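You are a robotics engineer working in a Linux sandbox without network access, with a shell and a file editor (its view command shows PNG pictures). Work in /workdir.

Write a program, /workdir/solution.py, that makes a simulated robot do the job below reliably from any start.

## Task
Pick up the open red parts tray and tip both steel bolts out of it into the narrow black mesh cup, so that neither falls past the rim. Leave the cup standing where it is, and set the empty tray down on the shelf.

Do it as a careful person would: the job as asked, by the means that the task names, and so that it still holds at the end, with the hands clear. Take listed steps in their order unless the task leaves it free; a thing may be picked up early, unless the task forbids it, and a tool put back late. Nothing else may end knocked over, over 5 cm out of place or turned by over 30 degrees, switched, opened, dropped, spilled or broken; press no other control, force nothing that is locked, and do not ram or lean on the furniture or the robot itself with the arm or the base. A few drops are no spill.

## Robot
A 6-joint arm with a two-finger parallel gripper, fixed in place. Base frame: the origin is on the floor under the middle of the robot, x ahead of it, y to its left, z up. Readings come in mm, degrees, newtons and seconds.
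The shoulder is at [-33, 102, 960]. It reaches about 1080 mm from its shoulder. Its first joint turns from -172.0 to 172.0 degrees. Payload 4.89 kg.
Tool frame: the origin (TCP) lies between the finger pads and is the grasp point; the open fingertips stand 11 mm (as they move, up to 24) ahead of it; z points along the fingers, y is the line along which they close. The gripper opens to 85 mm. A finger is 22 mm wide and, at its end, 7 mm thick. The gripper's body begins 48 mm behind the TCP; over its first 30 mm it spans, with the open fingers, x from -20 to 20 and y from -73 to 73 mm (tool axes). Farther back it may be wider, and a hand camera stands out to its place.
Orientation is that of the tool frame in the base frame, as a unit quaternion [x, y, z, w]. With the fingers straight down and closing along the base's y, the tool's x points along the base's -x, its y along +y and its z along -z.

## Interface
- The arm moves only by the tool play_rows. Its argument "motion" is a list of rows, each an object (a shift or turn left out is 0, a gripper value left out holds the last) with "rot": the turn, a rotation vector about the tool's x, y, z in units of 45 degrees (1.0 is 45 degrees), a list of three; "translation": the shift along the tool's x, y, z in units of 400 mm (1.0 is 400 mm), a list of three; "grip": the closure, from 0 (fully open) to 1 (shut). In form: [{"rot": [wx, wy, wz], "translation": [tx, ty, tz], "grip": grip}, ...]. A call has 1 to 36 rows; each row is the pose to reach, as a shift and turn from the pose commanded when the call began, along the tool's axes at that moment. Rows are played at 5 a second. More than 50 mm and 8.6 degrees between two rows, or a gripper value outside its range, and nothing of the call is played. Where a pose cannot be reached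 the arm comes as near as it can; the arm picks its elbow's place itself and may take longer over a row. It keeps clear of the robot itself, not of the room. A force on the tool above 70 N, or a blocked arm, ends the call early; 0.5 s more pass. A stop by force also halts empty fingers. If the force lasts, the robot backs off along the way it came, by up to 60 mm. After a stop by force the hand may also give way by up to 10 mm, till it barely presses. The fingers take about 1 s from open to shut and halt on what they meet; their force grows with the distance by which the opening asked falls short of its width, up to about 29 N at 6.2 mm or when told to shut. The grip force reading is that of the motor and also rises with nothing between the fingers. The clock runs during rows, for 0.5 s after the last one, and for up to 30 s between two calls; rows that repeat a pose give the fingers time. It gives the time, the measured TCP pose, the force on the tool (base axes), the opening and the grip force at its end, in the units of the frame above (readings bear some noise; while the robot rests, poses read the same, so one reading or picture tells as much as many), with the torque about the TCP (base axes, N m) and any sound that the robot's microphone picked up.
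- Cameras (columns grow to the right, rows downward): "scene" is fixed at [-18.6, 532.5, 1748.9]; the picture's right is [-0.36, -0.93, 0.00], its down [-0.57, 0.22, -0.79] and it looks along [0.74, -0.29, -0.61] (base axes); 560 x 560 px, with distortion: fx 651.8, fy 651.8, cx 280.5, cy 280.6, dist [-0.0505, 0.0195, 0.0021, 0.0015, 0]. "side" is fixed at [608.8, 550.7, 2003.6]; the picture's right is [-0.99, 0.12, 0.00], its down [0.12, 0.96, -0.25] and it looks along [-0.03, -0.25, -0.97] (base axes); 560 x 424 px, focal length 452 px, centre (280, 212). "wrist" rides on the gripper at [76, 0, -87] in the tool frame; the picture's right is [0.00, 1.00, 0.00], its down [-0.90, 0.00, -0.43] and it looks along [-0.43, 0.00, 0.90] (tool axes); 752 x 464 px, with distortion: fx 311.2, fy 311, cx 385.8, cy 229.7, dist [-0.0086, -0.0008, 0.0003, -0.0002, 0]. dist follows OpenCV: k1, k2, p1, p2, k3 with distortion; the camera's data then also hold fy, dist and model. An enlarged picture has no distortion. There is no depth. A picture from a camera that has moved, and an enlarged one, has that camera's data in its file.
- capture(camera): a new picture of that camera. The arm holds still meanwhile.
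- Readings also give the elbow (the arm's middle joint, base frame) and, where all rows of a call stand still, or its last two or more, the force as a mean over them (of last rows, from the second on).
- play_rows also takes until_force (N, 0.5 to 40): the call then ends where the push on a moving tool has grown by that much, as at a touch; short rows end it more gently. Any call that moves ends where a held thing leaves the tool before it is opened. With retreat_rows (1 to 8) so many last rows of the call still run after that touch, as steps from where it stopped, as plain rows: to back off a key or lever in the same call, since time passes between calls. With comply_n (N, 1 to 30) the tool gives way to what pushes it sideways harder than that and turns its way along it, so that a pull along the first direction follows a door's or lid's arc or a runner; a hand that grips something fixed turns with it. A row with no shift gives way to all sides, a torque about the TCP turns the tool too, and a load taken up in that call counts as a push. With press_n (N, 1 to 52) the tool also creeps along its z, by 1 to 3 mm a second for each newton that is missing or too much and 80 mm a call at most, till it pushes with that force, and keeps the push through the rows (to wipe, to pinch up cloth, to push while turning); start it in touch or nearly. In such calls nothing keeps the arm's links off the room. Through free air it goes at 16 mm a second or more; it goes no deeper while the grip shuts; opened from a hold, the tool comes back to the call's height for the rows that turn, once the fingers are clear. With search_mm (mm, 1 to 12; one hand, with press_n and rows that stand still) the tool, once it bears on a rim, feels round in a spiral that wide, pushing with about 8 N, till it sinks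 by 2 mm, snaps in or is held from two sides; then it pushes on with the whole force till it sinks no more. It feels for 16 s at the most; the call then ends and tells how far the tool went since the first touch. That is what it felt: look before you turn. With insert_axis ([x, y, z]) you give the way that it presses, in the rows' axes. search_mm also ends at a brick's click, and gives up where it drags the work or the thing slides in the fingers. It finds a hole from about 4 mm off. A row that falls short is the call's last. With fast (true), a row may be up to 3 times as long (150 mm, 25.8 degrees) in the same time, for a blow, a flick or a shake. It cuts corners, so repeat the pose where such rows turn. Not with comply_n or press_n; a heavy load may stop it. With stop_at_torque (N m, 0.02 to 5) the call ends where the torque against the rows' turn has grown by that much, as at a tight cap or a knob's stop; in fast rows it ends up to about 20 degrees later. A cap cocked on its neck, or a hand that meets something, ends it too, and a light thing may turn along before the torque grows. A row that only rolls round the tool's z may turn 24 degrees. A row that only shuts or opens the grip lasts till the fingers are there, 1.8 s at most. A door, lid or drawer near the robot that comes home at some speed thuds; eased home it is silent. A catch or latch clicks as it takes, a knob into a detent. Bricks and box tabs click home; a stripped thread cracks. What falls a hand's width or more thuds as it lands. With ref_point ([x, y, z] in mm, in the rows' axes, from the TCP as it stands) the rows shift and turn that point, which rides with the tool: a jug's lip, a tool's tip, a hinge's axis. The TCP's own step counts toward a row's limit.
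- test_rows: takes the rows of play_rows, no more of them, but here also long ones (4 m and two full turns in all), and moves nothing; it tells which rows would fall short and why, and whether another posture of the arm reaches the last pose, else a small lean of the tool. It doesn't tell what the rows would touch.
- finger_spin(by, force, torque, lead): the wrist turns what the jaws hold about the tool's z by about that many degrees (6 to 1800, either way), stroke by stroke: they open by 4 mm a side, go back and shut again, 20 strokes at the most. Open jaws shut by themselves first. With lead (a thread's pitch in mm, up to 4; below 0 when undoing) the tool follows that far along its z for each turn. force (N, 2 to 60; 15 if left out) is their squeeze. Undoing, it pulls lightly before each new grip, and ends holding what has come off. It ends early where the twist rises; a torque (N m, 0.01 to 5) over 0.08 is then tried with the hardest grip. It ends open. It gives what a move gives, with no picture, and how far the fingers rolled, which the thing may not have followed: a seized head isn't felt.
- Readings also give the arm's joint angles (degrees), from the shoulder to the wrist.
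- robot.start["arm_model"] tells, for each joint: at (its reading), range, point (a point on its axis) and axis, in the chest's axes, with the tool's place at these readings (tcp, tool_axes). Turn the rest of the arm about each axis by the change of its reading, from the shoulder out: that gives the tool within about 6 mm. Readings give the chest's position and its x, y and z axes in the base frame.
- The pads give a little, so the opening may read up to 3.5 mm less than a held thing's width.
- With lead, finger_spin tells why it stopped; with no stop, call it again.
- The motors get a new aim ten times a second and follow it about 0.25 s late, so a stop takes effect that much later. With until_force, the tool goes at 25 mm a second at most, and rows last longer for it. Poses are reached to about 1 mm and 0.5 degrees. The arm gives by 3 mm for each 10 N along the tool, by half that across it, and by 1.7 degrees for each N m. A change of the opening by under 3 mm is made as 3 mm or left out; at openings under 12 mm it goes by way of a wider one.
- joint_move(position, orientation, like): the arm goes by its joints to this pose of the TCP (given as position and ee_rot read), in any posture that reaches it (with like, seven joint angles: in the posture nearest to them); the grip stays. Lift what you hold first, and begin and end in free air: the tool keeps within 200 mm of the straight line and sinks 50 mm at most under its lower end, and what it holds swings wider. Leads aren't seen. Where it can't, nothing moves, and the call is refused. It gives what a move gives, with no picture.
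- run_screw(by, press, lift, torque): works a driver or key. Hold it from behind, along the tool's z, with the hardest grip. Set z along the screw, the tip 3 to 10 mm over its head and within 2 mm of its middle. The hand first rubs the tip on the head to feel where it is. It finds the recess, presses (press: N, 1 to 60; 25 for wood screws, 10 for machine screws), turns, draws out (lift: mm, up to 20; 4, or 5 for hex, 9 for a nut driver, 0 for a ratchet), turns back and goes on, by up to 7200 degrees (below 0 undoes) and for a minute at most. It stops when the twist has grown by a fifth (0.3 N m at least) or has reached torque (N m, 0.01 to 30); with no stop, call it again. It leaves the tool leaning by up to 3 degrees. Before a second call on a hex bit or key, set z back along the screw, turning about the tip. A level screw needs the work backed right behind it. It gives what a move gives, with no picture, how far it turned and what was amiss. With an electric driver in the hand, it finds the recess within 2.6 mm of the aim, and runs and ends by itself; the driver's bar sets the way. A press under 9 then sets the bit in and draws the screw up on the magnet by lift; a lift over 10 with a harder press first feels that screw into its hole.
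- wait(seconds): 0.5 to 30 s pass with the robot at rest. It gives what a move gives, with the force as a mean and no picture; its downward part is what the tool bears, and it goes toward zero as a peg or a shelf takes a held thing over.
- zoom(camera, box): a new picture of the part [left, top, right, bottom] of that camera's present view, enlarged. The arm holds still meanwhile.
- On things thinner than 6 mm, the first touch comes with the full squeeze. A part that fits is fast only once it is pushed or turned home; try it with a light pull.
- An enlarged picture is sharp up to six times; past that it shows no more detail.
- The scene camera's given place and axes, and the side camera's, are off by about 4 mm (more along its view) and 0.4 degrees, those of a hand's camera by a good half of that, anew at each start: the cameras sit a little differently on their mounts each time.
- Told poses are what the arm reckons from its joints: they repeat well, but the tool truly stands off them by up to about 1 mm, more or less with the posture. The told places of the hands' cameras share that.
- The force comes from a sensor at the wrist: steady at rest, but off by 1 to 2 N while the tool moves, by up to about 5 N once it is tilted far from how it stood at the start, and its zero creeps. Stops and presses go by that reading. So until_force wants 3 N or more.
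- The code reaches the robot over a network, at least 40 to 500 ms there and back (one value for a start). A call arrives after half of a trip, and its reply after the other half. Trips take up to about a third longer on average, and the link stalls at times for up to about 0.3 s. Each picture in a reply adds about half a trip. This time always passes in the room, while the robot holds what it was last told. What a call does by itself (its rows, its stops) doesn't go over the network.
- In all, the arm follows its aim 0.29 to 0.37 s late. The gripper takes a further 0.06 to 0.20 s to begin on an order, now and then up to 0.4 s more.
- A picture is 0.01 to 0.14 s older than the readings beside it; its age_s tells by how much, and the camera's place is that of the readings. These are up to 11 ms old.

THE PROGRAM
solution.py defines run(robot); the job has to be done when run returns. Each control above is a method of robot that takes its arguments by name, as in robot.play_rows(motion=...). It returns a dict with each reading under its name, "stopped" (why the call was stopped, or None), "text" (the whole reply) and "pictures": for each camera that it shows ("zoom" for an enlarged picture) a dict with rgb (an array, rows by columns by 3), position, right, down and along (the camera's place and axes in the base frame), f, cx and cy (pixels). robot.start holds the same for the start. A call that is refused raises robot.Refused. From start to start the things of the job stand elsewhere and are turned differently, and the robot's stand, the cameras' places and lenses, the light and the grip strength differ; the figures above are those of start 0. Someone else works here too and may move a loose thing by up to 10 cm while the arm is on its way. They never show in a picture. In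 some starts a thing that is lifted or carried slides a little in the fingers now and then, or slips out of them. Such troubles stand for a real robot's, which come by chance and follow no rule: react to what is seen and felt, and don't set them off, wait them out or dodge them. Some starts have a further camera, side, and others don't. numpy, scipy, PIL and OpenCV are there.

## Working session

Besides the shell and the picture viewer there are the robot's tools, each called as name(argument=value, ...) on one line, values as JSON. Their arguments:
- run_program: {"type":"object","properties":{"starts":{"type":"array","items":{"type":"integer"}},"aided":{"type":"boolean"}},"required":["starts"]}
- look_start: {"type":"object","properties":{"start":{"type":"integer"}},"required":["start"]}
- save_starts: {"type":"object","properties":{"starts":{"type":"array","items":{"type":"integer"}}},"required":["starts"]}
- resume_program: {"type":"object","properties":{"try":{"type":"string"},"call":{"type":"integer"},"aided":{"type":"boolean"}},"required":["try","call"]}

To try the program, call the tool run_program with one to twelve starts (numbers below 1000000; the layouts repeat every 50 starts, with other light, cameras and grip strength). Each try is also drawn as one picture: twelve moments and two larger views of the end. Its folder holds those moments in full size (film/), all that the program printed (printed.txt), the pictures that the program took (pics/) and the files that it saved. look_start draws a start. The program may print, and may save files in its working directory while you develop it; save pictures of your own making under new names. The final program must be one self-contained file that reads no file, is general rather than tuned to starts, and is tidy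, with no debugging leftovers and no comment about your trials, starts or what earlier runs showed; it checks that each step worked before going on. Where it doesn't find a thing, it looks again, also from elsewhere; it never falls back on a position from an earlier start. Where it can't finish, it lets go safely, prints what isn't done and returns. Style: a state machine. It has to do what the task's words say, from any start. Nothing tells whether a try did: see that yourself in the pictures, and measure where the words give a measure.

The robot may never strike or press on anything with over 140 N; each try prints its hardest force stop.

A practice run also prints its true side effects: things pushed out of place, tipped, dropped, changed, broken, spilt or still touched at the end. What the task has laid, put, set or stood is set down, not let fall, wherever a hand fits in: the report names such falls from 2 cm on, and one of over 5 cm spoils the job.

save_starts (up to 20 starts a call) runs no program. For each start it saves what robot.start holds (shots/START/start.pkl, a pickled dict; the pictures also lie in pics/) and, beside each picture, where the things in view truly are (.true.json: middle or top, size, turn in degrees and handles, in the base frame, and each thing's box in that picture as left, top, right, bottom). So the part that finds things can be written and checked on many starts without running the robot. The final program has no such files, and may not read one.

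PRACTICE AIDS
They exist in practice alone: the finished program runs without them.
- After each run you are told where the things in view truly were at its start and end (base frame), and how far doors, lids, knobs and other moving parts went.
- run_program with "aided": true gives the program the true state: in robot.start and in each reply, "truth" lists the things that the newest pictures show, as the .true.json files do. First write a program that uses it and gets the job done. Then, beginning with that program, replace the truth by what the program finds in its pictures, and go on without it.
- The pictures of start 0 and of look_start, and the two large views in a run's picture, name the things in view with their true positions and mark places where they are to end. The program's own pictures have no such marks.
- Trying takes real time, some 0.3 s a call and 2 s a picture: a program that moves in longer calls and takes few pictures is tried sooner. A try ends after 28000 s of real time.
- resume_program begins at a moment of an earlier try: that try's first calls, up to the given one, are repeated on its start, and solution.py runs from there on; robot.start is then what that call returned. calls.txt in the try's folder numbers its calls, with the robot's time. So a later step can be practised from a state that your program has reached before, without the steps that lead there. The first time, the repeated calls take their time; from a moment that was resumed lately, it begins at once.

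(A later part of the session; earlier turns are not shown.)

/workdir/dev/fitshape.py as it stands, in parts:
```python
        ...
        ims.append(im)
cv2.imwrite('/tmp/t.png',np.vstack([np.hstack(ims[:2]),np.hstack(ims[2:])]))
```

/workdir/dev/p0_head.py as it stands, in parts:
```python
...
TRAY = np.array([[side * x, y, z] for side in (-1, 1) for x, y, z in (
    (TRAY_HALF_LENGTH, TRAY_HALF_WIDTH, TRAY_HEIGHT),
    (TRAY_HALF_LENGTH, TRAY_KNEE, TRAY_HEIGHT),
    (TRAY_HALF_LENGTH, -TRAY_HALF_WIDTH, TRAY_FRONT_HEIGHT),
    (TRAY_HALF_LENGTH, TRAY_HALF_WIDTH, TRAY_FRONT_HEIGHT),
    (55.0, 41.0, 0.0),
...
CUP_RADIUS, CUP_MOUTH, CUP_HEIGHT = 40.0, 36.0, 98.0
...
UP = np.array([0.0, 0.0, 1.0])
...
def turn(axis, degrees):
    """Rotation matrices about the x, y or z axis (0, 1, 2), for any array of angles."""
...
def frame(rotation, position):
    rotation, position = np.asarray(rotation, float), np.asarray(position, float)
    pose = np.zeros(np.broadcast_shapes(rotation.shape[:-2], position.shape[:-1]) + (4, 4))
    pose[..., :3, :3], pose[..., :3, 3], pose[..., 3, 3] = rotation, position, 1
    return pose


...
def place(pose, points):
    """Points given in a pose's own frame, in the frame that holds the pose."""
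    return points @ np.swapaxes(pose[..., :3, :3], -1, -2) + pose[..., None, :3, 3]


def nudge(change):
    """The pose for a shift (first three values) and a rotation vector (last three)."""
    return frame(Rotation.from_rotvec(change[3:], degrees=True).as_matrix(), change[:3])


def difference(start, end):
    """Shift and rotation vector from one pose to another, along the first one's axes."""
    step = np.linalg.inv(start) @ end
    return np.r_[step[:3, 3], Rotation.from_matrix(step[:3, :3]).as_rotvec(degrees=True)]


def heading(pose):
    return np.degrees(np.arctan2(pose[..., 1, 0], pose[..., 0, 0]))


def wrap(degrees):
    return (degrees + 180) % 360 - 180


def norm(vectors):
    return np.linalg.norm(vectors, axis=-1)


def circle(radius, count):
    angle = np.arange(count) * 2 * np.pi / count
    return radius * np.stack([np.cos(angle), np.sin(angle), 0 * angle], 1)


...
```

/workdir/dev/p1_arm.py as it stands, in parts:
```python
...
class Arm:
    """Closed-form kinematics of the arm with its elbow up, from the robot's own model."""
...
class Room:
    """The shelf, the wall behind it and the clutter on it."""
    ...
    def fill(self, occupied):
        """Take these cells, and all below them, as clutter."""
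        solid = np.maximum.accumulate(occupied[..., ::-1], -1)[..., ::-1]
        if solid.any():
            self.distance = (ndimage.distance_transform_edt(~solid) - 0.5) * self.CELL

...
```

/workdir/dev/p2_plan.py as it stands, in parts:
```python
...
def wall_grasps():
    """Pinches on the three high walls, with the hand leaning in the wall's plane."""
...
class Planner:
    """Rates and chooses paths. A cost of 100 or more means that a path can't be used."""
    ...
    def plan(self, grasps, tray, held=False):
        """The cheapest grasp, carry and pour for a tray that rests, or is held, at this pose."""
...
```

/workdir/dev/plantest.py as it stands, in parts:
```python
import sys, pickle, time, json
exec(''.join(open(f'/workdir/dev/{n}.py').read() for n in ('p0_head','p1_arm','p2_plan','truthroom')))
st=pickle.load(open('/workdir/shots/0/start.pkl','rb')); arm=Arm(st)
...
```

```bash
cd /workdir; cat > dev/p3_see.py <<'E'


# ---------------------------------------------------------------- seeing

CUP = np.concatenate([circle(CUP_RADIUS - 0.3, 32) + z * UP for z in (1.0, CUP_HEIGHT - 2)])
MOUNT_ERROR = {"wrist": np.array([2.5, 2.5, 4, 0.25, 0.25, 0.25]),
               "scene": np.array([4, 4, 8, 0.4, 0.4, 0.4]),
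               "side": np.array([4, 4, 8, 0.4, 0.4, 0.4])}


class View:
    """A picture, with maps of where it is red, dark and not hidden, and its camera.

    mounts holds, for each camera, the estimate of how far it sits off its told pose.
    """

    def __init__(self, camera, picture, mounts):
        self.camera, self.mounts = camera, mounts
        self.told = frame(np.array([picture[k] for k in ("right", "down", "along")]).T,
                          picture["position"])
        self.focal = np.array([picture["f"], picture.get("fy", picture["f"])])
        self.centre = np.array([picture["cx"], picture["cy"]])
        self.lens = np.array(picture.get("dist", np.zeros(5)), float)
        self.rgb = cv2.GaussianBlur(picture["rgb"].astype(np.float32), (0, 0), 0.7) + 4
        red, green = self.rgb[..., 0], self.rgb[..., 1]
        self.red = np.clip(((red - green) / (red + green) - 0.17) / 0.2, 0, 1)
        self.dark = np.clip(np.log(np.percentile(red, 85) / red) / 1.3, 0, 1) * (1 - self.red)
        self.clear = np.ones_like(red)

    def pose(self, mount=None):
        return self.told @ nudge(self.mounts[self.camera] if mount is None else mount)

    def project(self, points, mount=None):
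        pose = self.pose(mount)
        local = (points - pose[:3, 3]) @ pose[:3, :3]
        x, y = np.moveaxis(np.clip(local[..., :2] / np.maximum(local[..., 2:], 1), -4, 4), -1, 0)
        k1, k2, p1, p2, k3 = self.lens
        r2 = np.minimum(x * x + y * y, 2.5)
        gain = 1 + r2 * (k1 + r2 * (k2 + r2 * k3))
        bent = np.stack([x * gain + 2 * p1 * x * y + p2 * (r2 + 2 * x * x),
                         y * gain + 2 * p2 * x * y + p1 * (r2 + 2 * y * y)], -1)
        return bent * self.focal + self.centre

    def on_plane(self, pixels, height):
        """Where the rays through these pixels meet a level plane."""
        flat = np.float64((pixels - self.centre) / self.focal).reshape(-1, 1, 2)
        flat = cv2.undistortPoints(flat, np.eye(3), self.lens)[:, 0]
        pose = self.pose()
        rays = np.c_[flat, np.ones(len(flat))] @ pose[:3, :3].T
        return pose[:3, 3] + rays * (height - pose[2, 3]) / np.minimum(rays[:, 2:], -0.05)

    def scale(self, points):
        """Pixels per mm at these points."""
        return self.focal[0] / np.maximum((points - self.told[:3, 3]) @ self.told[:3, 2], 30)

    def hide(self, points, grow=0):
        """Mark what lies behind a convex thing as not seen."""
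        hull = cv2.convexHull(self.project(points).round().astype(np.int32))
        cv2.fillConvexPoly(self.clear, hull, 0)
        cv2.polylines(self.clear, [hull], True, 0, 2 * grow + 1)

    def hide_balls(self, centres, radii):
        """Mark what lies behind a chain of balls as not seen."""
        rings = centres[:, None] + radii[:, None, None] * (circle(1, 10) @ self.told[:3, :3].T)
        for pair in zip(rings, rings[1:]):
            self.hide(np.concatenate(pair))


def sample(image, pixels):
    return ndimage.map_coordinates(image, [pixels[..., 1], pixels[..., 0]], order=1)


def outline_contrast(view, image, things, margin):
    """How much higher a map is just inside than just outside the outlines of convex things.

    Also gives the part of each outline that is in sight.
    """
    pixels = view.project(things)
    extreme = (pixels @ circle(1, 20)[:, :2].T).argmax(-2)
    hull = np.take_along_axis(pixels, extreme[..., None], -2)
    edge = np.roll(hull, -1, -2) - hull
    length = norm(edge)[..., None]
    out = edge[..., ::-1] * [1, -1] / np.maximum(length, 1e-6)
    out = (out * margin * view.scale(things.mean(-2))[..., None, None])[..., None, :]
    points = hull[..., None, :] + np.array([[0.25], [0.75]]) * edge[..., None, :]
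    weight = length * sample(view.clear, points + out)
    contrast = sample(image, points - out) - sample(image, points + out)
    seen = weight.sum((-1, -2))
    return (contrast * weight).sum((-1, -2)) / (seen + 1e-6), seen / (2 * length.sum((-1, -2)) + 1e-6)


def tray_score(view, trays):
    """How well trays at these poses explain a picture. Bright lettering speaks against one."""
    contrast, seen = outline_contrast(view, view.red, place(trays, TRAY), 5)
    grid = np.array(list(itertools.product(np.linspace(-40, 40, 9), np.linspace(-22, 22, 5), [42])))
    pale = np.clip(1 - view.red - 2.5 * view.dark, 0, 1) * view.clear
    lettering = sample(pale, view.project(place(trays, grid))).mean(-1)
    return (contrast - 2.5 * lettering) * np.minimum(seen / 0.7, 1)


def cup_score(view, cups):
    """How well cups at these places explain a picture: dark foot, dark rim, bright round them."""
    def darkness(points):
        pixels = view.project(cups[..., None, :] + points)
        weight = sample(view.clear, pixels)
        return (sample(view.dark, pixels) * weight).sum(-1) / (weight.sum(-1) + 1e-6)

    low, high = 4 * UP, (CUP_HEIGHT - 3) * UP
    foot = darkness(np.r_[circle(33, 16), circle(15, 6)] + low) - darkness(circle(48, 24) + low)
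    rim = darkness(circle(38, 24) + high) - darkness(circle(47, 24) + high)
    outline, seen = outline_contrast(view, view.dark, cups[..., None, :] + CUP[::2] * [1.04, 1.04, 1], 4)
    return (foot + rim + outline) / 2 * np.minimum(seen / 0.7, 1)


def blobs(view, image, height, radii, spacing, count):
    """Grid points of a level plane where a map is high within one radius and low at a wider one."""
    pixels = np.argwhere((image > 0.6) & (view.clear > 0))[:, ::-1]
    if not len(pixels):
        return np.zeros((0, 3))
    points = view.on_plane(pixels, height)
    points = points[(norm(points[:, :2]) < 1300) & (abs(points[:, 2] - height) < 1)]
    cells = np.unique((points[:, :2] / spacing).round() @ [1, 1j]) * spacing
    points = np.stack([cells.real, cells.imag, np.full(len(cells), height)], -1)
    inner, outer = (sample(image, view.project(points[:, None] + circle(radius, 10))).mean(-1)
                    for radius in radii)
    return points[np.argsort(outer - inner)[:count]]


def guess_cup(views, levels):
    """The likeliest place of the cup, sought in the last picture and rated in all, and its score."""
    cups = np.concatenate([blobs(views[-1], views[-1].dark, level + 4, (28, 55), 4, 600) - 4 * UP
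                           for level in levels])
    if not len(cups):
        return None, 0.0
    scores = np.mean([cup_score(view, cups) for view in views], 0)
    return cups[scores.argmax()], scores.max()


def guess_tray(views, level):
    """The likeliest pose of the tray, sought in the last picture and rated in all, and its score."""
    places = blobs(views[-1], views[-1].red, level + 30, (30, 85), 6, 300) - 30 * UP
    if not len(places):
        return None, 0.0
    trays = frame(turn(2, np.arange(0, 360, 10.0))[:, None], places).reshape(-1, 4, 4)
    trays = trays[np.argsort(-tray_score(views[-1], trays))[:1000]]
    scores = np.mean([tray_score(view, trays) for view in views], 0)
    return trays[scores.argmax()], scores.max()


@dataclass
class Edges:
    """Points of a thing's outline, each a blend of two corners, and where a picture has them."""
    ends: np.ndarray
    blend: np.ndarray
    pixels: np.ndarray
    normals: np.ndarray
    in_sight: int

    def errors(self, view, corners, mount=None):
        points = corners[self.ends[:, 0]] * (1 - self.blend) + corners[self.ends[:, 1]] * self.blend
        return ((view.project(points, mount) - self.pixels) * self.normals).sum(-1)


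def find_edges(view, image, corners, reach):
    """Seek the outline of a convex thing within so many mm of where it is expected."""
    pixels, scale = view.project(corners), view.scale(corners.mean(0))
    hull = cv2.convexHull(np.float32(pixels), returnPoints=False)[:, 0]
    ends = np.stack([hull, np.roll(hull, -1)], 1)
    walked = np.r_[0, np.cumsum(norm(corners[ends[:, 1]] - corners[ends[:, 0]]))]
    side, blend = np.divmod(np.interp(np.arange(0, walked[-1], 3), walked, np.arange(len(walked))), 1)
    ends, blend = ends[side.astype(int)], blend[:, None]
    base = view.project(corners[ends[:, 0]] * (1 - blend) + corners[ends[:, 1]] * blend)
    along = pixels[ends[:, 1]] - pixels[ends[:, 0]]
    normals = along[:, ::-1] * [1, -1] / np.maximum(norm(along), 1e-6)[:, None]
    half, width = int(2 * reach * scale) + 2, int(np.clip(3 * scale, 4, 10))
    offsets = np.arange(-half - width, half + width + 1) / 2
    line = base[:, None] + offsets[:, None] * normals[:, None]
    clear = ndimage.minimum_filter1d(sample(view.clear, line), 2 * width + 1)[:, width:-width] > 0.99
    kernel = np.r_[np.ones(width), 0, -np.ones(width)] / width
    contrast = ndimage.correlate1d(sample(image, line), kernel)[:, width:-width] * clear
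    best = (contrast * (1 - 0.3 * (offsets[width:-width] * 2 / half) ** 2)).argmax(-1)
    colours = np.stack([sample(view.rgb[..., k], line) for k in range(3)], -1)
    window = best[:, None] + np.arange(2 * width + 1)
    steepness = np.take_along_axis(norm(np.gradient(colours, axis=1)), window, 1) ** 3 + 1e-6
    found = (steepness * offsets[window]).sum(-1) / steepness.sum(-1)
    good = (contrast.max(-1) > 0.2) & clear[:, half]
    return Edges(ends[good], blend[good], (base + found[:, None] * normals)[good], normals[good],
                 clear[:, half].sum())


def fit_outlines(views, model, start, spread, reaches, calibrate=False):
    """Fit the values of a model, which gives the corners of the "red" and the "dark" thing.

    Gives the values and, for each thing and view, how many points of its outline agree with
    the picture and how many are in sight. To calibrate is to fit the cameras' mounts as well.
    """
    mounts, count = views[0].mounts, len(start)
    cameras = sorted({view.camera for view in views}) if calibrate else []
    prior = np.concatenate([start] + [np.zeros(6) for _ in cameras])
    spread = np.concatenate([spread] + [MOUNT_ERROR[camera] for camera in cameras])
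    values = np.concatenate([start] + [mounts[camera] for camera in cameras])

    def errors(values, edges):
        things, tried = model(values[:count]), dict(zip(cameras, values[count:].reshape(-1, 6)))
        return {look: [found.errors(view, things[look], tried.get(view.camera))
                       for view, found in zip(views, edges[look])] for look in things}

    def residuals(values, edges, noise):
        misses = np.concatenate(sum(errors(values, edges).values(), [])) / noise
        return np.r_[np.sign(misses) * np.sqrt(np.log1p(misses ** 2)), (values - prior) / spread]

    for reach in reaches:
        things = model(values[:count])
        edges = {look: [find_edges(view, getattr(view, look), corners, reach) for view in views]
                 for look, corners in things.items()}
        values = least_squares(residuals, values, x_scale=spread, max_nfev=25,
                               args=(edges, max(1, reach / 3))).x
        mounts.update(zip(cameras, values[count:].reshape(-1, 6)))
    return values[:count], {
        look: np.array([[(abs(miss) < 1 + view.scale(things[look].mean(0))).sum(), found.in_sight]
                        for view, miss, found in zip(views, misses, edges[look])])
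        for look, misses in errors(values, edges).items()}
E
cat > dev/data.py <<'E'
import pickle,glob,time,sys
np.set_printoptions(suppress=True,linewidth=200)
def pose_of(r): return frame(Rotation.from_quat(r['ee_rot']).as_matrix(), r['position'])
def load(run):
    S=pickle.load(open(run+'/shots.pkl','rb')); th={t['name']:t for t in S[0][2]['truth']}
    t=th['red parts tray']; return S, frame(turn(2,t['yaw']),[*t['centre'][:2],918]), np.array([*th['pen pot']['centre'][:2],918.])
def wrist_view(r,mounts):
    v=View('wrist',r['pictures']['wrist'],mounts); T=pose_of(r)
    for sy in (-1,1):
        b=np.array([[5,16*sy,17,8],[5,16*sy,-2,9],[5,35*sy,-17,11],[7,46*sy,-38,12],[6,55*sy,-58,14],[0,0,-58,24]],float)
        v.hide_balls(place(T,b[:,:3]),b[:,3])
    return v
RUNS=sorted(glob.glob('/workdir/runs/00[89]_start*'),key=lambda s:int(s.split('start')[1]))
E
cat > /tmp/b.py <<'E'
exec(''.join(open(f'/workdir/dev/{n}.py').read() for n in ('p0_head','p1_arm','p3_see','data')))
for run in RUNS:
    S,tray,cup=load(run); mounts={k:np.zeros(6) for k in MOUNT_ERROR}; t0=time.time()
    V=[wrist_view(r,mounts) for tag,c,r in S if tag=='survey']
    c,cs=guess_cup(V,np.arange(860,980,8.)); T,ts=guess_tray(V,c[2]); t1=time.time()
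    model=lambda x:{'red':place(frame(turn(2,x[2]),[x[0],x[1],x[5]]),TRAY),'dark':CUP+x[3:]}
    x0=np.r_[T[:2,3],heading(T),c]; tr=np.r_[tray[:2,3],heading(tray),cup]
    x,q=fit_outlines(V,model,x0,np.full(6,30.),(10,5,3,3),True)
    e0=x0-tr; e=x-tr; e0[2]=wrap(e0[2]); e[2]=wrap(e[2])
    print(run[-7:],'%.2f %.2f'%(cs,ts),e0.round(),e.round(1),mounts['wrist'].round(1),[(100*a[:,0]//np.maximum(a[:,1],1)).tolist() for a in q.values()],round(t1-t0),round(time.time()-t1))
E
python3 /tmp/b.py
```

```text
_start0 0.68 0.82 [-4. -1. -0. -1.  2. -2.] [-2.1  0.7  0.1 -0.7  1.4 -1. ] [ 1.4  2.7 -2.9  0.1  0.2  0.1] [[98, 86, 100, 99, 93], [97, 82, 100, 82, 64]] 2 1
_start2 0.89 0.67 [-4. -3.  3. -3.  1.  6.] [ 1.6  1.7 -0.8  0.2 -0.4 -0.7] [-1.8 -1.6 -3.8 -0.1 -0.1  0.6] [[95, 99, 98, 93, 99], [100, 93, 99, 100, 97]] 2 0
_start3 0.91 0.93 [-1.  6. -1. -1.  2. -2.] [ 0.1  1.4 -0.4 -1.1  1.8 -0.3] [-0.7 -3.4  1.7 -0.4 -0.2  0.4] [[100, 94, 100, 94, 100], [100, 97, 100, 100, 82]] 2 0
_start4 0.86 0.81 [ 0.  6. -4.  4.  2. -2.] [ 3.7  1.5 -0.7  1.1  1.1 -0.3] [-3.4  0.7  5.1  0.1  0.1  0.3] [[100, 100, 100, 99, 98], [99, 94, 98, 100, 93]] 1 0
_start5 0.80 0.81 [-1.  1. -4.  0. -2. -2.] [-1.  -0.2 -0.3 -2.3  0.7 -0.2] [-0.8 -0.1  6.2 -0.2  0.3  0.4] [[91, 88, 92, 95, 95], [100, 100, 100, 100, 100]] 2 0
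_start6 0.84 0.84 [ 0. -4.  2.  3. -2. -2.] [ 0.1 -0.7  0.3 -0.3 -1.3  0.4] [ 1.1  1.6  1.1 -0.1  0.   0.3] [[99, 100, 99, 100, 93], [100, 100, 100, 100, 98]] 1 1
_start7 0.88 0.89 [ 2. -3.  4.  2. -1.  6.] [ 1.9  0.1 -0.2  1.3 -0.8  0.4] [-0.6 -3.2  1.4 -0.1  0.1  0.2] [[97, 93, 98, 99, 100], [100, 99, 100, 100, 99]] 1 0
_start8 0.86 0.82 [-4. -2. -3.  2.  0. -2.] [-0.2 -0.7  0.2  0.  -0.4  0. ] [-0.4 -0.7 -0.3 -0.2 -0.2  0.2] [[92, 97, 87, 92, 98], [100, 100, 100, 100, 97]] 1 0
_start9 0.95 0.87 [ 1.  4.  3.  3.  3. -2.] [ 1.1 -1.1 -0.6 -0.   1.1  1.3] [-2.6 -0.5  0.2 -0.2  0.   0.6] [[95, 70, 100, 99, 94], [100, 100, 97, 100, 97]] 1 0
start10 0.72 0.70 [-2. -1.  3. -2.  6.  6.] [ 1.5  2.4 -0.8  0.3  1.3 -0.6] [-2.5 -1.8 -1.9 -0.  -0.4  0.5] [[99, 98, 99, 100, 99], [100, 97, 100, 100, 100]] 1 0
start12 0.76 0.98 [ 0.  3. -1.  1.  2. -2.] [-0.6  1.7 -0.1 -0.3  2.2  0.1] [ 0.2  0.7  2.2 -0.   0.1  0.1] [[100, 99, 100, 99, 99], [94, 87, 100, 87, 78]] 1 0
```

```bash
cd /workdir; cat > /tmp/b.py <<'E'
exec(''.join(open(f'/workdir/dev/{n}.py').read() for n in ('p0_head','p1_arm','p3_see','data')))
for run in RUNS:
    S,tray,cup=load(run); mounts={k:np.zeros(6) for k in MOUNT_ERROR}; t0=time.time()
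    V=[wrist_view(r,mounts) for tag,c,r in S if tag=='survey']
    model=lambda x:{'red':place(frame(turn(2,x[2]),[x[0],x[1],x[5]]),TRAY),'dark':CUP+x[3:6]}
    tr=np.r_[tray[:2,3],heading(tray),cup]
    x,q=fit_outlines(V,model,tr,np.full(6,30.),(10,5,3,3),True)
    th=model(x); E={l:[find_edges(v,getattr(v,l),th[l],3) for v in V] for l in th}
    out=[]
    for mode in (0,1,2,3):
        def res(p):
            t=model(p); r=[]
            for l,b in zip(t,p[12:14]):
                for k,(v,e) in enumerate(zip(V,E[l])):
                    f=v.focal; v.focal=f*(1+p[14]/100); r.append(e.errors(v,t[l],p[6:12]+np.r_[0,0,0,p[15+3*k:18+3*k]])+b); v.focal=f
            sp=np.r_[MOUNT_ERROR['wrist'],[1,1] if mode else [1e-3]*2, 1 if mode==2 else 1e-3,[0.1 if mode==3 else 1e-4]*15]
            return np.r_[np.concatenate(r),p[6:]/sp]
        R=least_squares(res,np.r_[x,mounts['wrist'],0,0,0,np.zeros(15)],loss='soft_l1',f_scale=0.5); p=R.x
        out.append('%s %s m%.2f'%((p[:6]-tr)[[0,1,3,4,5]].round(1),p[[8,12,13,14]].round(1),np.median(abs(R.fun))))
    print(run[-7:],' | '.join(out[1:]), round(S[2][2]['pictures']['wrist'].get('age_s',-1),2))
E
python3 /tmp/b.py
```

```text
_start0 [-1.5  0.5 -0.9  1.5  0.1] [-0.9 -0.7  0.5  0. ] m0.38 | [-1.5  0.4 -0.9  1.5  0.2] [-1.9 -0.7  0.5  0.2] m0.38 | [-0.  -2.7 -2.6 -2.3 -2.9] [ 7.  -1.1  0.   0. ] m0.32 0.04
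_start2 [ 2.7  0.4 -0.8  0.5 -0.9] [ 1.5 -0.8  0.2 -0. ] m0.29 | [ 2.7  0.6 -0.7  0.4 -0.8] [ 2.  -0.8  0.2 -0.2] m0.28 | [ 0.7  1.  -1.8  3.  -2.4] [ 3.6 -0.9  0.1  0. ] m0.26 0.09
_start3 [ 0.2  1.  -0.8  1.8 -0.4] [ 3.7 -0.5  0.6  0. ] m0.24 | [ 0.2  1.  -0.8  1.9 -0.4] [ 2.9 -0.5  0.5  0.3] m0.24 | [-0.5  1.1 -0.6  2.2  1.5] [ 1.9 -0.5  0.6  0. ] m0.24 0.03
_start4 [3.5 0.9 1.3 1.4 0.1] [ 4.9 -0.4  0.3 -0. ] m0.33 | [3.4 1.1 1.5 1.2 0.1] [ 6.9 -0.4  0.3 -0.6] m0.33 | [ 5.5 -0.  -1.7  2.1 -6.3] [15.2 -0.8 -0.1  0. ] m0.23 0.02
_start5 [-0.7 -1.5 -2.6  2.3 -1.4] [14.4 -0.9 -0.2  0. ] m0.28 | [-0.3 -2.  -2.9  2.9 -1.8] [11.9 -1.2 -0.4  1.6] m0.27 | [-0.9 -0.9 -3.3  2.9 -2.1] [15.5 -1.  -0.2  0. ] m0.23 0.02
_start6 [ 0.2 -0.9  0.1 -1.   0.3] [ 1.6 -0.4  0.5 -0. ] m0.32 | [ 0.  -0.7  0.4 -1.1  0. ] [ 4.2 -0.4  0.5 -0.7] m0.32 | [ 1.1 -1.7 -2.4 -0.7 -4.4] [ 9.8 -0.7  0.2  0. ] m0.26 0.04
_start7 [ 2.1 -0.1  1.1 -0.6  0.1] [ 3.8 -0.6  0.3 -0. ] m0.30 | [ 2.1 -0.1  1.1 -0.6 -0. ] [ 5.1 -0.6  0.3 -0.3] m0.30 | [ 2.9 -0.3  0.6 -0.4 -2.6] [ 9.3 -0.8  0.1  0. ] m0.26 0.09
_start8 [-0.1 -1.2  0.2 -0.2  0.5] [ 0.4 -0.5  0.4 -0. ] m0.38 | [-0.  -1.   0.2 -0.1 -0.2] [ 5.1 -0.4  0.4 -1. ] m0.35 | [ 0.5 -0.4 -2.2  0.6 -1.6] [ 7.4 -0.8  0.  -0. ] m0.28 0.08
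_start9 [ 1.1 -1.5 -0.1  1.6  0.9] [ 1.8 -0.5  0.4  0. ] m0.30 | [ 1.2 -1.6 -0.2  1.8  0.9] [ 1.  -0.6  0.3  0.3] m0.30 | [ 2.4 -1.4 -1.8  1.5 -2. ] [ 6.8 -0.7  0.2  0. ] m0.26 0.01
start10 [ 1.9  1.5  0.1  1.9 -0.5] [ 0.9 -0.6  0.3  0. ] m0.26 | [ 1.9  1.5  0.1  1.9 -0.5] [ 0.8 -0.6  0.3  0. ] m0.26 | [-0.2  2.5 -0.   3.1 -0.5] [-1.2 -0.4  0.5  0. ] m0.23 0.04
start12 [-0.6  1.5  0.2  2.3  0.8] [ 3.1 -0.3  0.6 -0. ] m0.30 | [-0.6  1.6  0.4  2.5  0.3] [ 6.9 -0.3  0.6 -0.9] m0.30 | [ 0.   0.7 -0.4  0.8 -0.3] [ 7.8 -0.6  0.3 -0. ] m0.27 0.03
```

```bash
cd /workdir; cat > /tmp/b.py <<'E'
exec(''.join(open(f'/workdir/dev/{n}.py').read() for n in ('p0_head','p1_arm','p3_see','data')))
for run in RUNS[1:5]:
    S,tray,cup=load(run); mounts={k:np.zeros(6) for k in MOUNT_ERROR}
    st=S[0][2]; rel=np.linalg.inv(pose_of(st))@View('wrist',st['pictures']['wrist'],mounts).told
    V=[wrist_view(r,mounts) for tag,c,r in S if tag=='survey']
    print(run[-7:],rel[:3,3].round(2))
    model=lambda x:{'red':place(frame(turn(2,x[2]),[x[0],x[1],x[5]]),TRAY),'dark':CUP+x[3:6]}
    tr=np.r_[tray[:2,3],heading(tray),cup]
    x,q=fit_outlines(V,model,tr,np.full(6,30.),(10,5,3,3),True)
    th=model(tr); E={l:[find_edges(v,getattr(v,l),model(x)[l],3) for v in V] for l in th}
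    for k,(tag,c,r) in enumerate([s for s in S if s[0]=='survey']):
        v=V[k]; o=[]
        for l in th:
            e=E[l][k]; er=e.errors(v,th[l],np.zeros(6)); p=least_squares(lambda p:er+e.normals@p[:2]+p[2],np.zeros(3),loss='soft_l1').x; o.append((p.round(1),v.project(th[l].mean(0)).round()))
        print('  ',difference(pose_of(r)@rel,v.told).round(2),r['pictures']['wrist']['age_s'],*o[0],*o[1])
E
python3 /tmp/b.py; cat runs/009_start4/pics/002_wrist.json
```

```text
_start2 [ 74.7   0.1 -87.4]
   [-0.93 -0.52 -0.1  -0.07  0.04  0.1 ] 0.081 [-0.4  1.8 -1.1] [484. 148.] [1.6 2.4 0.2] [291. 161.]
   [-0.15 -0.2   0.68 -0.02  0.01 -0.04] 0.091 [ 1.1  2.1 -0.9] [441.  62.] [1.2 1.4 0.1] [349. 216.]
   [-0.93 -0.58  0.59 -0.02 -0.01  0.02] 0.094 [-0.1  0.9 -0.7] [468. 147.] [ 1.1  1.7 -0. ] [311. 160.]
   [-1.15 -0.99 -0.01 -0.07 -0.02  0.13] 0.09 [-0.2  0.5 -0.8] [405. 219.] [1.4 2.9 0.1] [284. 111.]
   [ 0.42 -1.95 -0.35 -0.14  0.01 -0.  ] 0.092 [ 2.4  0.9 -0.9] [284. 156.] [0.5 0.7 0.5] [493. 146.]
_start3 [ 75.8   0.8 -87.1]
   [ 0.5   0.44  1.08 -0.09  0.1   0.19] 0.036 [ 2.2 -0.2 -0.3] [435. 167.] [2.2 0.9 0.8] [331. 131.]
   [-0.23  0.17  0.04 -0.    0.17 -0.01] 0.033 [ 2.3 -1.4 -0. ] [428. 120.] [ 2.1 -0.1  0.6] [342. 184.]
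   [ 0.47  0.85  0.57  0.08 -0.   -0.01] 0.044 [ 2.  -0.6 -0.3] [426. 157.] [2.  0.4 0.5] [342. 143.]
   [-1.05  0.74  0.89 -0.19  0.07  0.19] 0.034 [ 1.1  0.3 -0.2] [377. 197.] [1.6 1.3 0.7] [348. 120.]
   [-1.65 -0.79 -0.08 -0.05  0.01 -0.09] 0.046 [ 0.3 -0.3 -0.3] [335. 130.] [ 0.9 -1.2  1.3] [447. 173.]
_start4 [ 74.82   1.2  -87.16]
   [-0.88  0.08  0.44 -0.04 -0.05 -0.04] 0.023 [ 0.6  0.9 -0.2] [519. 159.] [0.  1.4 0.6] [254. 192.]
   [-0.72 -0.8   0.51  0.    0.02  0.02] 0.023 [ 3.9 -0.3 -0.1] [462.   4.] [1.5 0.3 0.3] [343. 240.]
   [-0.68 -0.03  0.59 -0.02 -0.12 -0.02] 0.032 [ 0.4  0.4 -0.4] [501. 139.] [0.  1.  0.3] [276. 164.]
   [-2.26  0.29  0.2  -0.04 -0.05 -0.17] 0.032 [-0.9 -0.6 -0.2] [362. 259.] [-2.   0.3  0.8] [163. 141.]
   [-0.92 -1.99 -0.54  0.1  -0.25 -0.04] 0.044 [ 0.8 -2.8  0.3] [243. 166.] [ 3.3 -3.1  1.4] [544. 129.]
_start5 [ 76.6    0.25 -87.2 ]
   [ 0.92  0.47  0.07 -0.07 -0.06 -0.04] 0.044 [-0.3 -2.9  0.1] [439. 159.] [-1.2 -2.7  1. ] [318. 140.]
   [-0.59  0.11 -0.78  0.    0.09 -0.08] 0.017 [-1.5 -4.7  0.1] [428. 107.] [-2.2 -2.5  0.7] [348. 190.]
   [ 0.91  0.8  -0.21  0.01 -0.12  0.  ] 0.021 [-0.6 -2.7 -0.1] [430. 154.] [-1.4 -2.   0.6] [332. 150.]
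   [ 0.59  0.48  1.29 -0.28 -0.02 -0.03] 0.03 [-0.7 -1.4  0. ] [403. 185.] [-0.8 -1.6  0.9] [355.  96.]
   [-1.09  1.24  0.1  -0.14 -0.   -0.09] 0.042 [-2.7 -1.4  0.4] [322. 132.] [-1.8 -1.8  1.2] [453. 157.]
{"position": [670.1, 134.3, 1378.7], "right": [-0.7037, 0.7105, 0.0027], "down": [0.5786, 0.5708, 0.5826], "along": [0.4123, 0.4115, -0.8128], "f": 311.2, "cx": 385.8, "cy": 229.7, "fy": 311.0, "dist": [-0.0086, -0.0008, 0.0003, -0.0002, 0], "model": "radial", "age_s": 0.023}
```

```bash
cd /workdir; cat > /tmp/b.py <<'E'
exec(''.join(open(f'/workdir/dev/{n}.py').read() for n in ('p0_head','p1_arm','p3_see','data')))
n=np.array([1,1,0])/2**.5; a=np.cross(n,UP); rows=[]
for run in RUNS[:11:2]:
    S,tray,cup=load(run); mounts={k:np.zeros(6) for k in MOUNT_ERROR}
    V=[wrist_view(r,mounts) for tag,c,r in S if tag=='survey']
    s=np.arange(560,1080,1.); t=np.arange(-350,351,7.)+(tray[:3,3]+cup)@a/2
    P=s[:,None,None]*n+t[:,None]*a+918*UP; ims=[]
    for ch in range(2):
        im=np.full((200,520,3),255,np.uint8)
        for x in range(40,520,50): cv2.line(im,(x,0),(x,200),(220,220,220))
        for v,col in zip(V,[(0,0,0),(255,0,0),(0,160,0),(0,0,255),(200,0,200)]):
            u=v.project(P); w=sample(v.clear,u)*(sample(v.dark+v.red,u)<0.7)
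            L=np.log(v.rgb); m=L[...,0] if ch==0 else 3*(L[...,0]-L[...,2])
            g=sample(m,u); d=np.diff(g,axis=0); w=w[1:]*w[:-1]; d=(d*w).sum(1)/(w.sum(1)+5); c=np.cumsum(d); c-=c[230]
            cv2.polylines(im,[np.c_[np.arange(len(c)),100-c*110].astype(np.int32)],False,col)
        cv2.putText(im,run[-7:]+(' lum',' chroma')[ch],(5,15),0,.5,(0,0,0)); ims.append(im)
    rows.append(np.hstack(ims))
cv2.imwrite('/tmp/t.png',np.vstack(rows))
E
python3 /tmp/b.py
```

```text
(no output)
```

View /tmp/t.png

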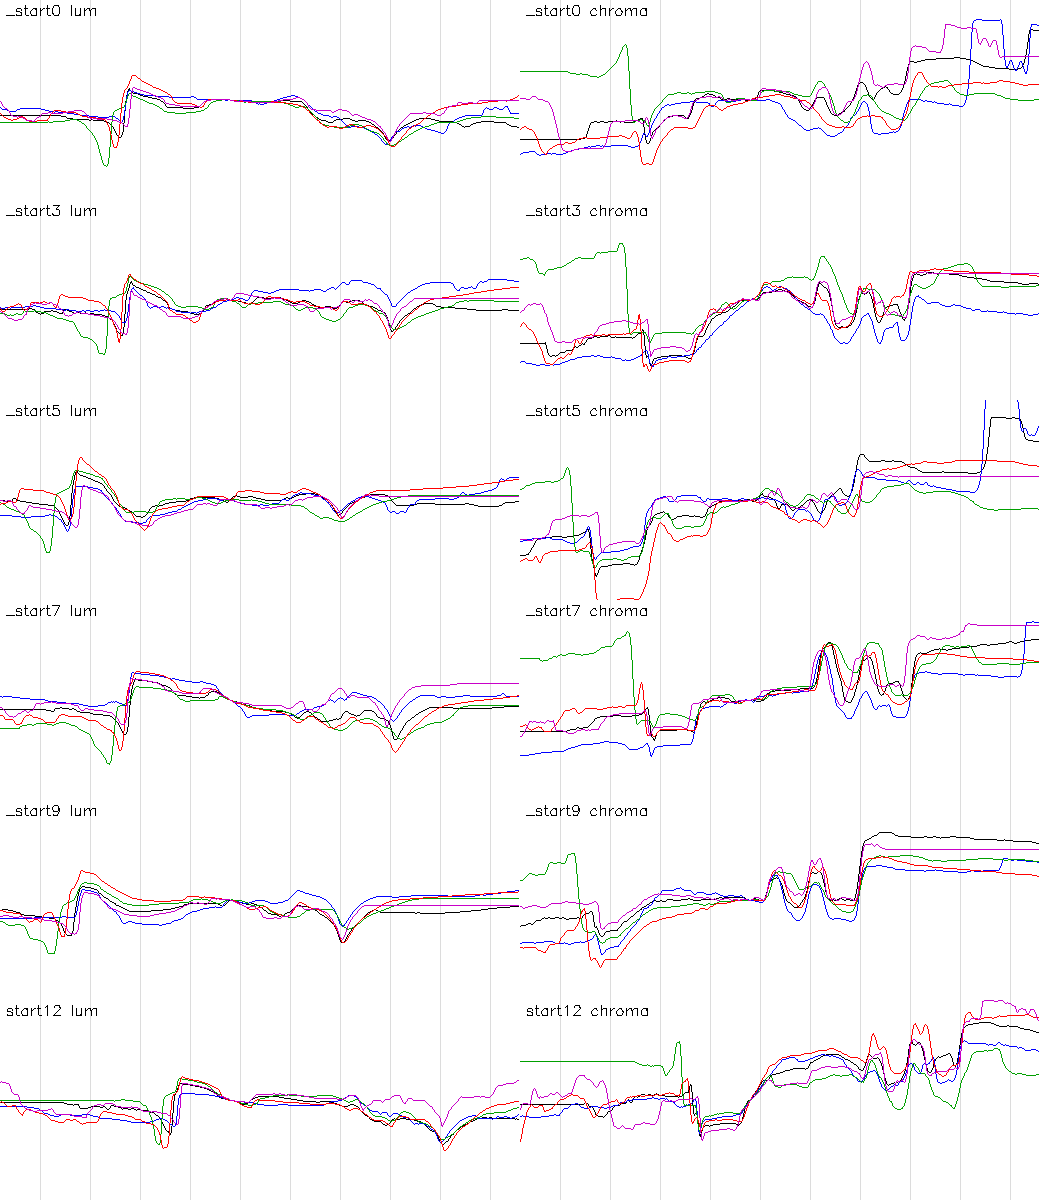

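```bash
cd /workdir; cat > dev/p4_room.py <<'E'


def shelf_lines(views, things, angle):
    """A score, and the places of the shelf's front edge and the wall, if they face this way.

    The edge shows as a step up in brightness, the wall as a dark crease where the hue changes.
    """
    inward, sideways, _ = turn(2, angle).T
    depths = things @ inward
    places = np.arange(depths.min() - 330, depths.max() + 330, 2)
    middle = things.mean(0) - depths.mean() * inward
    points = middle + places[:, None, None] * inward + np.arange(-400, 401, 16)[:, None] * sideways
    edge = crease = 0
    for view in views:
        pixels = view.project(points)
        light, blue = (np.log(sample(view.rgb[..., k], pixels) + 1) for k in (0, 2))
        bare = sample(view.clear * (view.red + view.dark < 0.8), pixels) > 0.99

        def typical(values, usable):
            ordered = np.sort(np.where(usable, values, np.inf), 1)
            count = usable.sum(1)
            return np.where(count >= 16, ordered[np.arange(len(count)), count * 2 // 5], 0)

        def across(values, by):
            return np.roll(values, -by, 0) - np.roll(values, by, 0)

        edge += typical(across(light, 2), np.roll(bare, -2, 0))
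        dip = np.minimum(np.roll(light, 8, 0), np.roll(light, -8, 0)) - light
        crease += typical(dip + abs(across(light - blue, 2)), np.roll(bare, 8, 0) & np.roll(bare, -8, 0))
    edge[(places > depths.min() - 10) | (places < places[8])] = 0
    crease[(places < depths.max() + 32) | (places > places[-9])] = 0
    score = np.sqrt(max(edge.max(), 0) * max(crease.max(), 0)) / len(views)
    return score, angle, places[edge.argmax()], places[crease.argmax()]


def find_shelf(views, things):
    """The shelf on which these things stand, without its clutter, or None."""
    middle = things.mean(0)
    facing = np.degrees(np.arctan2(middle[1], middle[0]))
    angle = max(shelf_lines(views[:1], things, facing + k) for k in np.arange(-80, 80, 1.5))[1]
    score, angle, front, wall = max(shelf_lines(views, things, angle + k) for k in np.arange(-2, 2.1, 0.25))
    return Room(middle[2], turn(2, angle)[:, 0], front, wall, middle) if score > 0.04 else None


def find_clutter(views, room, known):
    """The cells that look taken in every picture that shows them, apart from the known things."""
    cells = room.cells()
    taken, free = np.zeros(room.shape), np.zeros(room.shape)
    for view in views:
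        red, green, blue = np.moveaxis(view.rgb, -1, 0)
        hue = (green - blue) / (green + blue)
        vivid = hue > np.percentile(hue[view.clear > 0], 80) + 0.15
        solid = np.uint8((view.red > 0.4) | (view.dark > 0.65) | vivid)
        solid = cv2.morphologyEx(solid, cv2.MORPH_CLOSE, np.ones((7, 7)))
        others = view.clear.copy()
        for corners in known:
            view.hide(corners, 3, others)
        pixels = view.project(cells)
        taken += sample(solid * others, pixels) > 0.5
        free += sample((1 - solid) * others, pixels) > 0.5
    return (taken >= 2) & (free == 0) & (cells @ room.inward > room.front - 10)
E
python3 - <<'E'
s=open('/workdir/dev/p3_see.py').read()
s=s.replace('''    def hide(self, points, grow=0):
        """Mark what lies behind a convex thing as not seen."""
        hull = cv2.convexHull(self.project(points).round().astype(np.int32))
        cv2.fillConvexPoly(self.clear, hull, 0)
        cv2.polylines(self.clear, [hull], True, 0, 2 * grow + 1)
''','''    def hide(self, points, grow=0, clear=None):
        """Mark what lies behind a convex thing as not seen, in the view's own map or another."""
        clear = self.clear if clear is None else clear
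        hull = cv2.convexHull(self.project(points).round().astype(np.int32))
        cv2.fillConvexPoly(clear, hull, 0)
        cv2.polylines(clear, [hull], True, 0, 2 * grow + 1)
''')
open('/workdir/dev/p3_see.py','w').write(s)
E
cat > /tmp/b.py <<'E'
exec(''.join(open(f'/workdir/dev/{n}.py').read() for n in ('p0_head','p1_arm','p2_plan','p3_see','p4_room','data','truthroom')))
ims=[]
for run in RUNS:
    S,tray,cup=load(run); mounts={k:np.zeros(6) for k in MOUNT_ERROR}; t0=time.time()
    V=[wrist_view(r,mounts) for tag,c,r in S if tag=='survey']
    model=lambda x:{'red':place(frame(turn(2,x[2]),[x[0],x[1],x[5]]),TRAY),'dark':CUP+x[3:6]}
    x,q=fit_outlines(V,model,np.r_[tray[:2,3],heading(tray),cup],np.full(6,30.),(10,5,3,3),True)
    th=np.array([[x[0],x[1],x[5]],x[3:]]); r1=find_shelf(V[:1],th); room=find_shelf(V,th); t1=time.time()
    n=np.array([1,1,0])/2**.5; m=th.mean(0)
    f=lambda r:(round(np.degrees(np.arctan2(r.inward[1],r.inward[0])),1),round(r.front-m@r.inward+m@n),round(r.wall-m@r.inward+m@n))
    occ=find_clutter(V,room,model(x).values()); room.fill(occ)
    p=Planner(Arm(S[0][2]),room,x[3:]).plan(wall_grasps(),frame(turn(2,x[2]),th[0]))
    print(run[-7:],f(r1),f(room),'%.2f'%shelf_lines(V,th,f(room)[0])[0],round(t1-t0,1),round(time.time()-t1,1),p and round(p.cost,1))
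    H=np.where(occ.any(-1),occ.shape[2]-occ[...,::-1].argmax(-1),0)*6
    im=cv2.applyColorMap(np.uint8(np.clip(H.T[::-1]/260*255,0,255)),cv2.COLORMAP_TURBO); im=cv2.resize(im,None,fx=3,fy=3,interpolation=0)
    for c in model(x).values():
        u=((c@room.axes.T-room.corner)/6*3)[:,:2]; u[:,1]=im.shape[0]-u[:,1]; cv2.polylines(im,[cv2.convexHull(u.astype(np.int32))],True,(255,255,255))
    cv2.putText(im,run[-7:],(620,180),0,.5,(255,255,255)); ims.append(cv2.resize(im,(699,192)))
ims.append(ims[0]*0); cv2.imwrite('/tmp/t.png',np.vstack([np.hstack(ims[k:k+2]) for k in range(0,12,2)]))
E
python3 /tmp/b.py
```

```text
_start0 (np.float64(45.4), 614, 950) (np.float64(45.9), 611, 949) 0.58 1.7 0.7 None
_start2 (np.float64(44.0), 529, 903) (np.float64(44.0), 531, 903) 0.55 1.4 0.6 None
_start3 (np.float64(44.6), 588, 952) (np.float64(44.4), 542, 952) 0.51 1.4 0.9 None
_start4 (np.float64(44.6), 563, 953) (np.float64(45.4), 558, 952) 0.68 1.8 0.7 None
_start5 (np.float64(44.6), 554, 900) (np.float64(44.8), 554, 898) 0.53 1.6 0.6 None
_start6 (np.float64(45.1), 590, 950) (np.float64(44.9), 591, 949) 0.55 1.6 0.6 None
_start7 (np.float64(44.4), 604, 952) (np.float64(44.4), 604, 952) 0.54 1.5 0.7 None
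_start8 (np.float64(45.0), 572, 1002) (np.float64(45.0), 572, 1000) 0.52 1.9 0.8 None
_start9 (np.float64(45.0), 536, 902) (np.float64(44.8), 536, 900) 0.52 1.7 0.7 None
start10 (np.float64(44.1), 557, 903) (np.float64(44.1), 557, 903) 0.57 1.3 0.6 None
start12 (np.float64(45.1), 625, 1003) (np.float64(45.1), 625, 1001) 0.54 1.5 0.7 None
```

View /tmp/t.png

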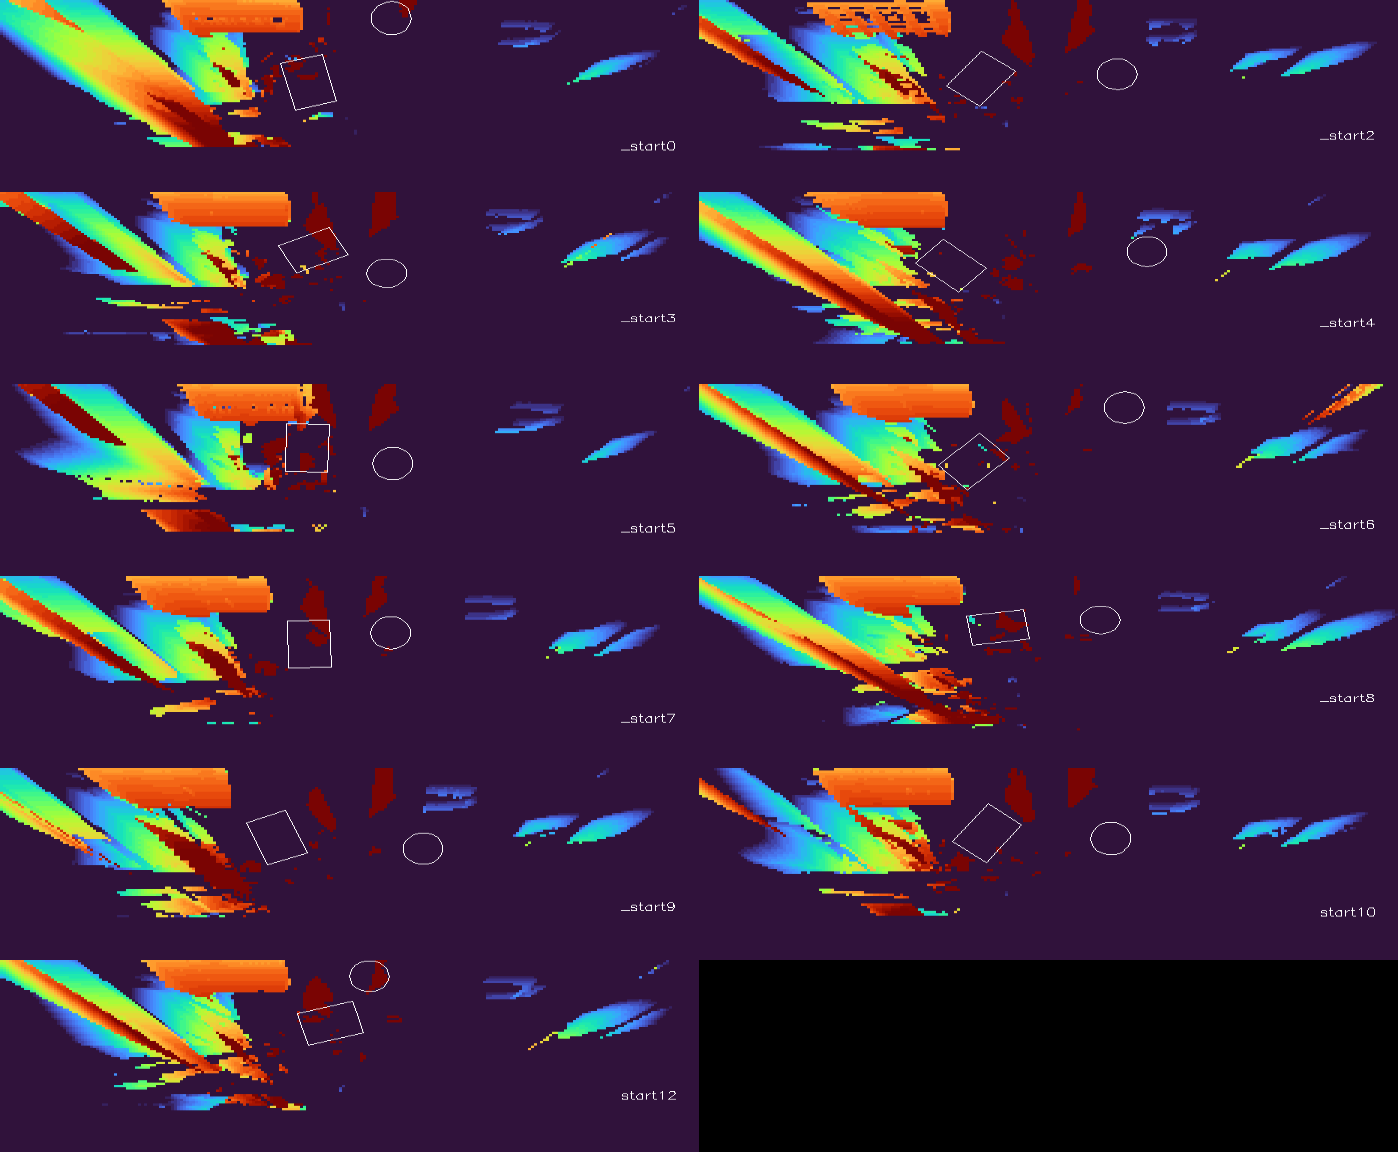

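```bash
cd /workdir; cat > /tmp/b.py <<'E'
exec(''.join(open(f'/workdir/dev/{n}.py').read() for n in ('p0_head','p1_arm','p2_plan','p3_see','p4_room','data','truthroom')))
rows=[]
for run in RUNS:
    S,tray,cup=load(run); mounts={k:np.zeros(6) for k in MOUNT_ERROR}
    V=[wrist_view(r,mounts) for tag,c,r in S if tag=='survey']
    model=lambda x:{'red':place(frame(turn(2,x[2]),[x[0],x[1],x[5]]),TRAY),'dark':CUP+x[3:6]}
    x,q=fit_outlines(V,model,np.r_[tray[:2,3],heading(tray),cup],np.full(6,30.),(10,5,3,3),True)
    ims=[]; out=[]
    for tag,c,r in S:
        if tag=='bottom': held=np.linalg.inv(pose_of(r))@frame(turn(2,x[2]),[x[0],x[1],x[5]])
        if tag in('lift','entry','mid','end') and c=='wrist':
            v=wrist_view(r,mounts); T=pose_of(r)
            y,q=fit_outlines([v],lambda y:{'red':place(T@nudge(y)@held,TRAY)},np.zeros(6),np.array([8,1.5,8,1,10,1.]),(12,6,3,2))
            P=T@nudge(y)@held; t=[t for t in r['truth'] if 'tray' in t['name']]
            e=(place(P,np.array([[0,0,26.2]]))[0]-t[0]['centre']).round() if t else None
            v.hide(place(P,TRAY),3); z,q2=fit_outlines([v],lambda z:{'dark':CUP+[*z,x[5]]},x[3:5],np.full(2,10.),(8,4,2))
            if tag!='end': out.append('%s %s %s%s'%(e,q['red'][0],(z-cup[:2]).round() if q2['dark'][0,1] else '',q2['dark'][0] if q2['dark'][0,1] else ''))
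            if tag in ('entry','mid'):
                im=r['pictures']['wrist']['rgb'][...,::-1].copy(); im[...,0]=np.where(v.clear>0,im[...,0],im[...,0]//2+60); ims.append(cv2.resize(im,(376,232),interpolation=3))
    print(run[-7:],' | '.join(out))
    if len(ims)==2: rows.append(np.hstack(ims))
cv2.imwrite('/tmp/t.png',np.vstack([np.hstack(rows[k:k+2]) for k in range(0,10,2)]))
E
python3 /tmp/b.py
```

```text
_start0 [ 0. -1.  1.] [90 98]  | [-2.  2.  2.] [87 96]  | [-2.  2.  3.] [96 98] [-3.  2.][ 92 108]
_start2 [-1.  1.  2.] [84 84]  | [-0.  1.  0.] [83 85] [2. 4.][ 86 110] | [0. 1. 0.] [81 84] [2. 1.][53 73]
_start3 [ 2. -1. -0.] [87 88] [-0.  1.][75 94] | [-3.  0. -0.] [84 88] [-4. -0.][100 130] | [-3. -0. -1.] [81 88] [-4.  2.][53 75]
_start4 [-2.  2. -3.] [83 84]  | [ 1. -1. -2.] [84 84] [1. 1.][54 59] | [ 2. -3. -2.] [84 84] [ 3. -1.][ 78 124]
_start5 [ 1. -1. -3.] [80 87] [-2.  0.][44 57] | [-1.  0. -4.] [96 99] [-4. -0.][68 71] | [-2.  1. -3.] [85 91] [-4.  1.][53 53]
_start6 [-0. -1. -1.] [93 94]  | [ 1. -1.  0.] [91 96]  | [ 1. -0.  1.] [94 95] [2. 0.][ 71 117]
_start7 [2. 1. 1.] [84 84] [ 1. -0.][53 89] | [ 0. -1. 76.] [14 87] [ 3. -1.][ 71 106]
_start8 [ 0. -0.  1.] [82 82] [-8.  3.][27 37] | [-0.  1. -0.] [83 83] [-2.  1.][39 84] | [-0. -0. -0.] [81 82] [ 1. -0.][43 70]
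_start9 [-1.  2. -0.] [85 85]  | [ 0.  1. -1.] [80 83] [-1.  3.][56 60] | [-1.  1. -1.] [83 83] [0. 2.][ 92 125]
start10 [-0.  3. -1.] [101 102]  | [ 1.  2. -1.] [100 100] [1. 5.][103 124] | [ 2.  1. -2.] [100 100] [2. 4.][ 71 124]
start12 [-2. -0. -0.] [87 90] [-2.  0.][64 85] | [-1.  3.  1.] [89 90]  | [-1.  3.  1.] [89 89] [-1.  2.][ 92 107]
```

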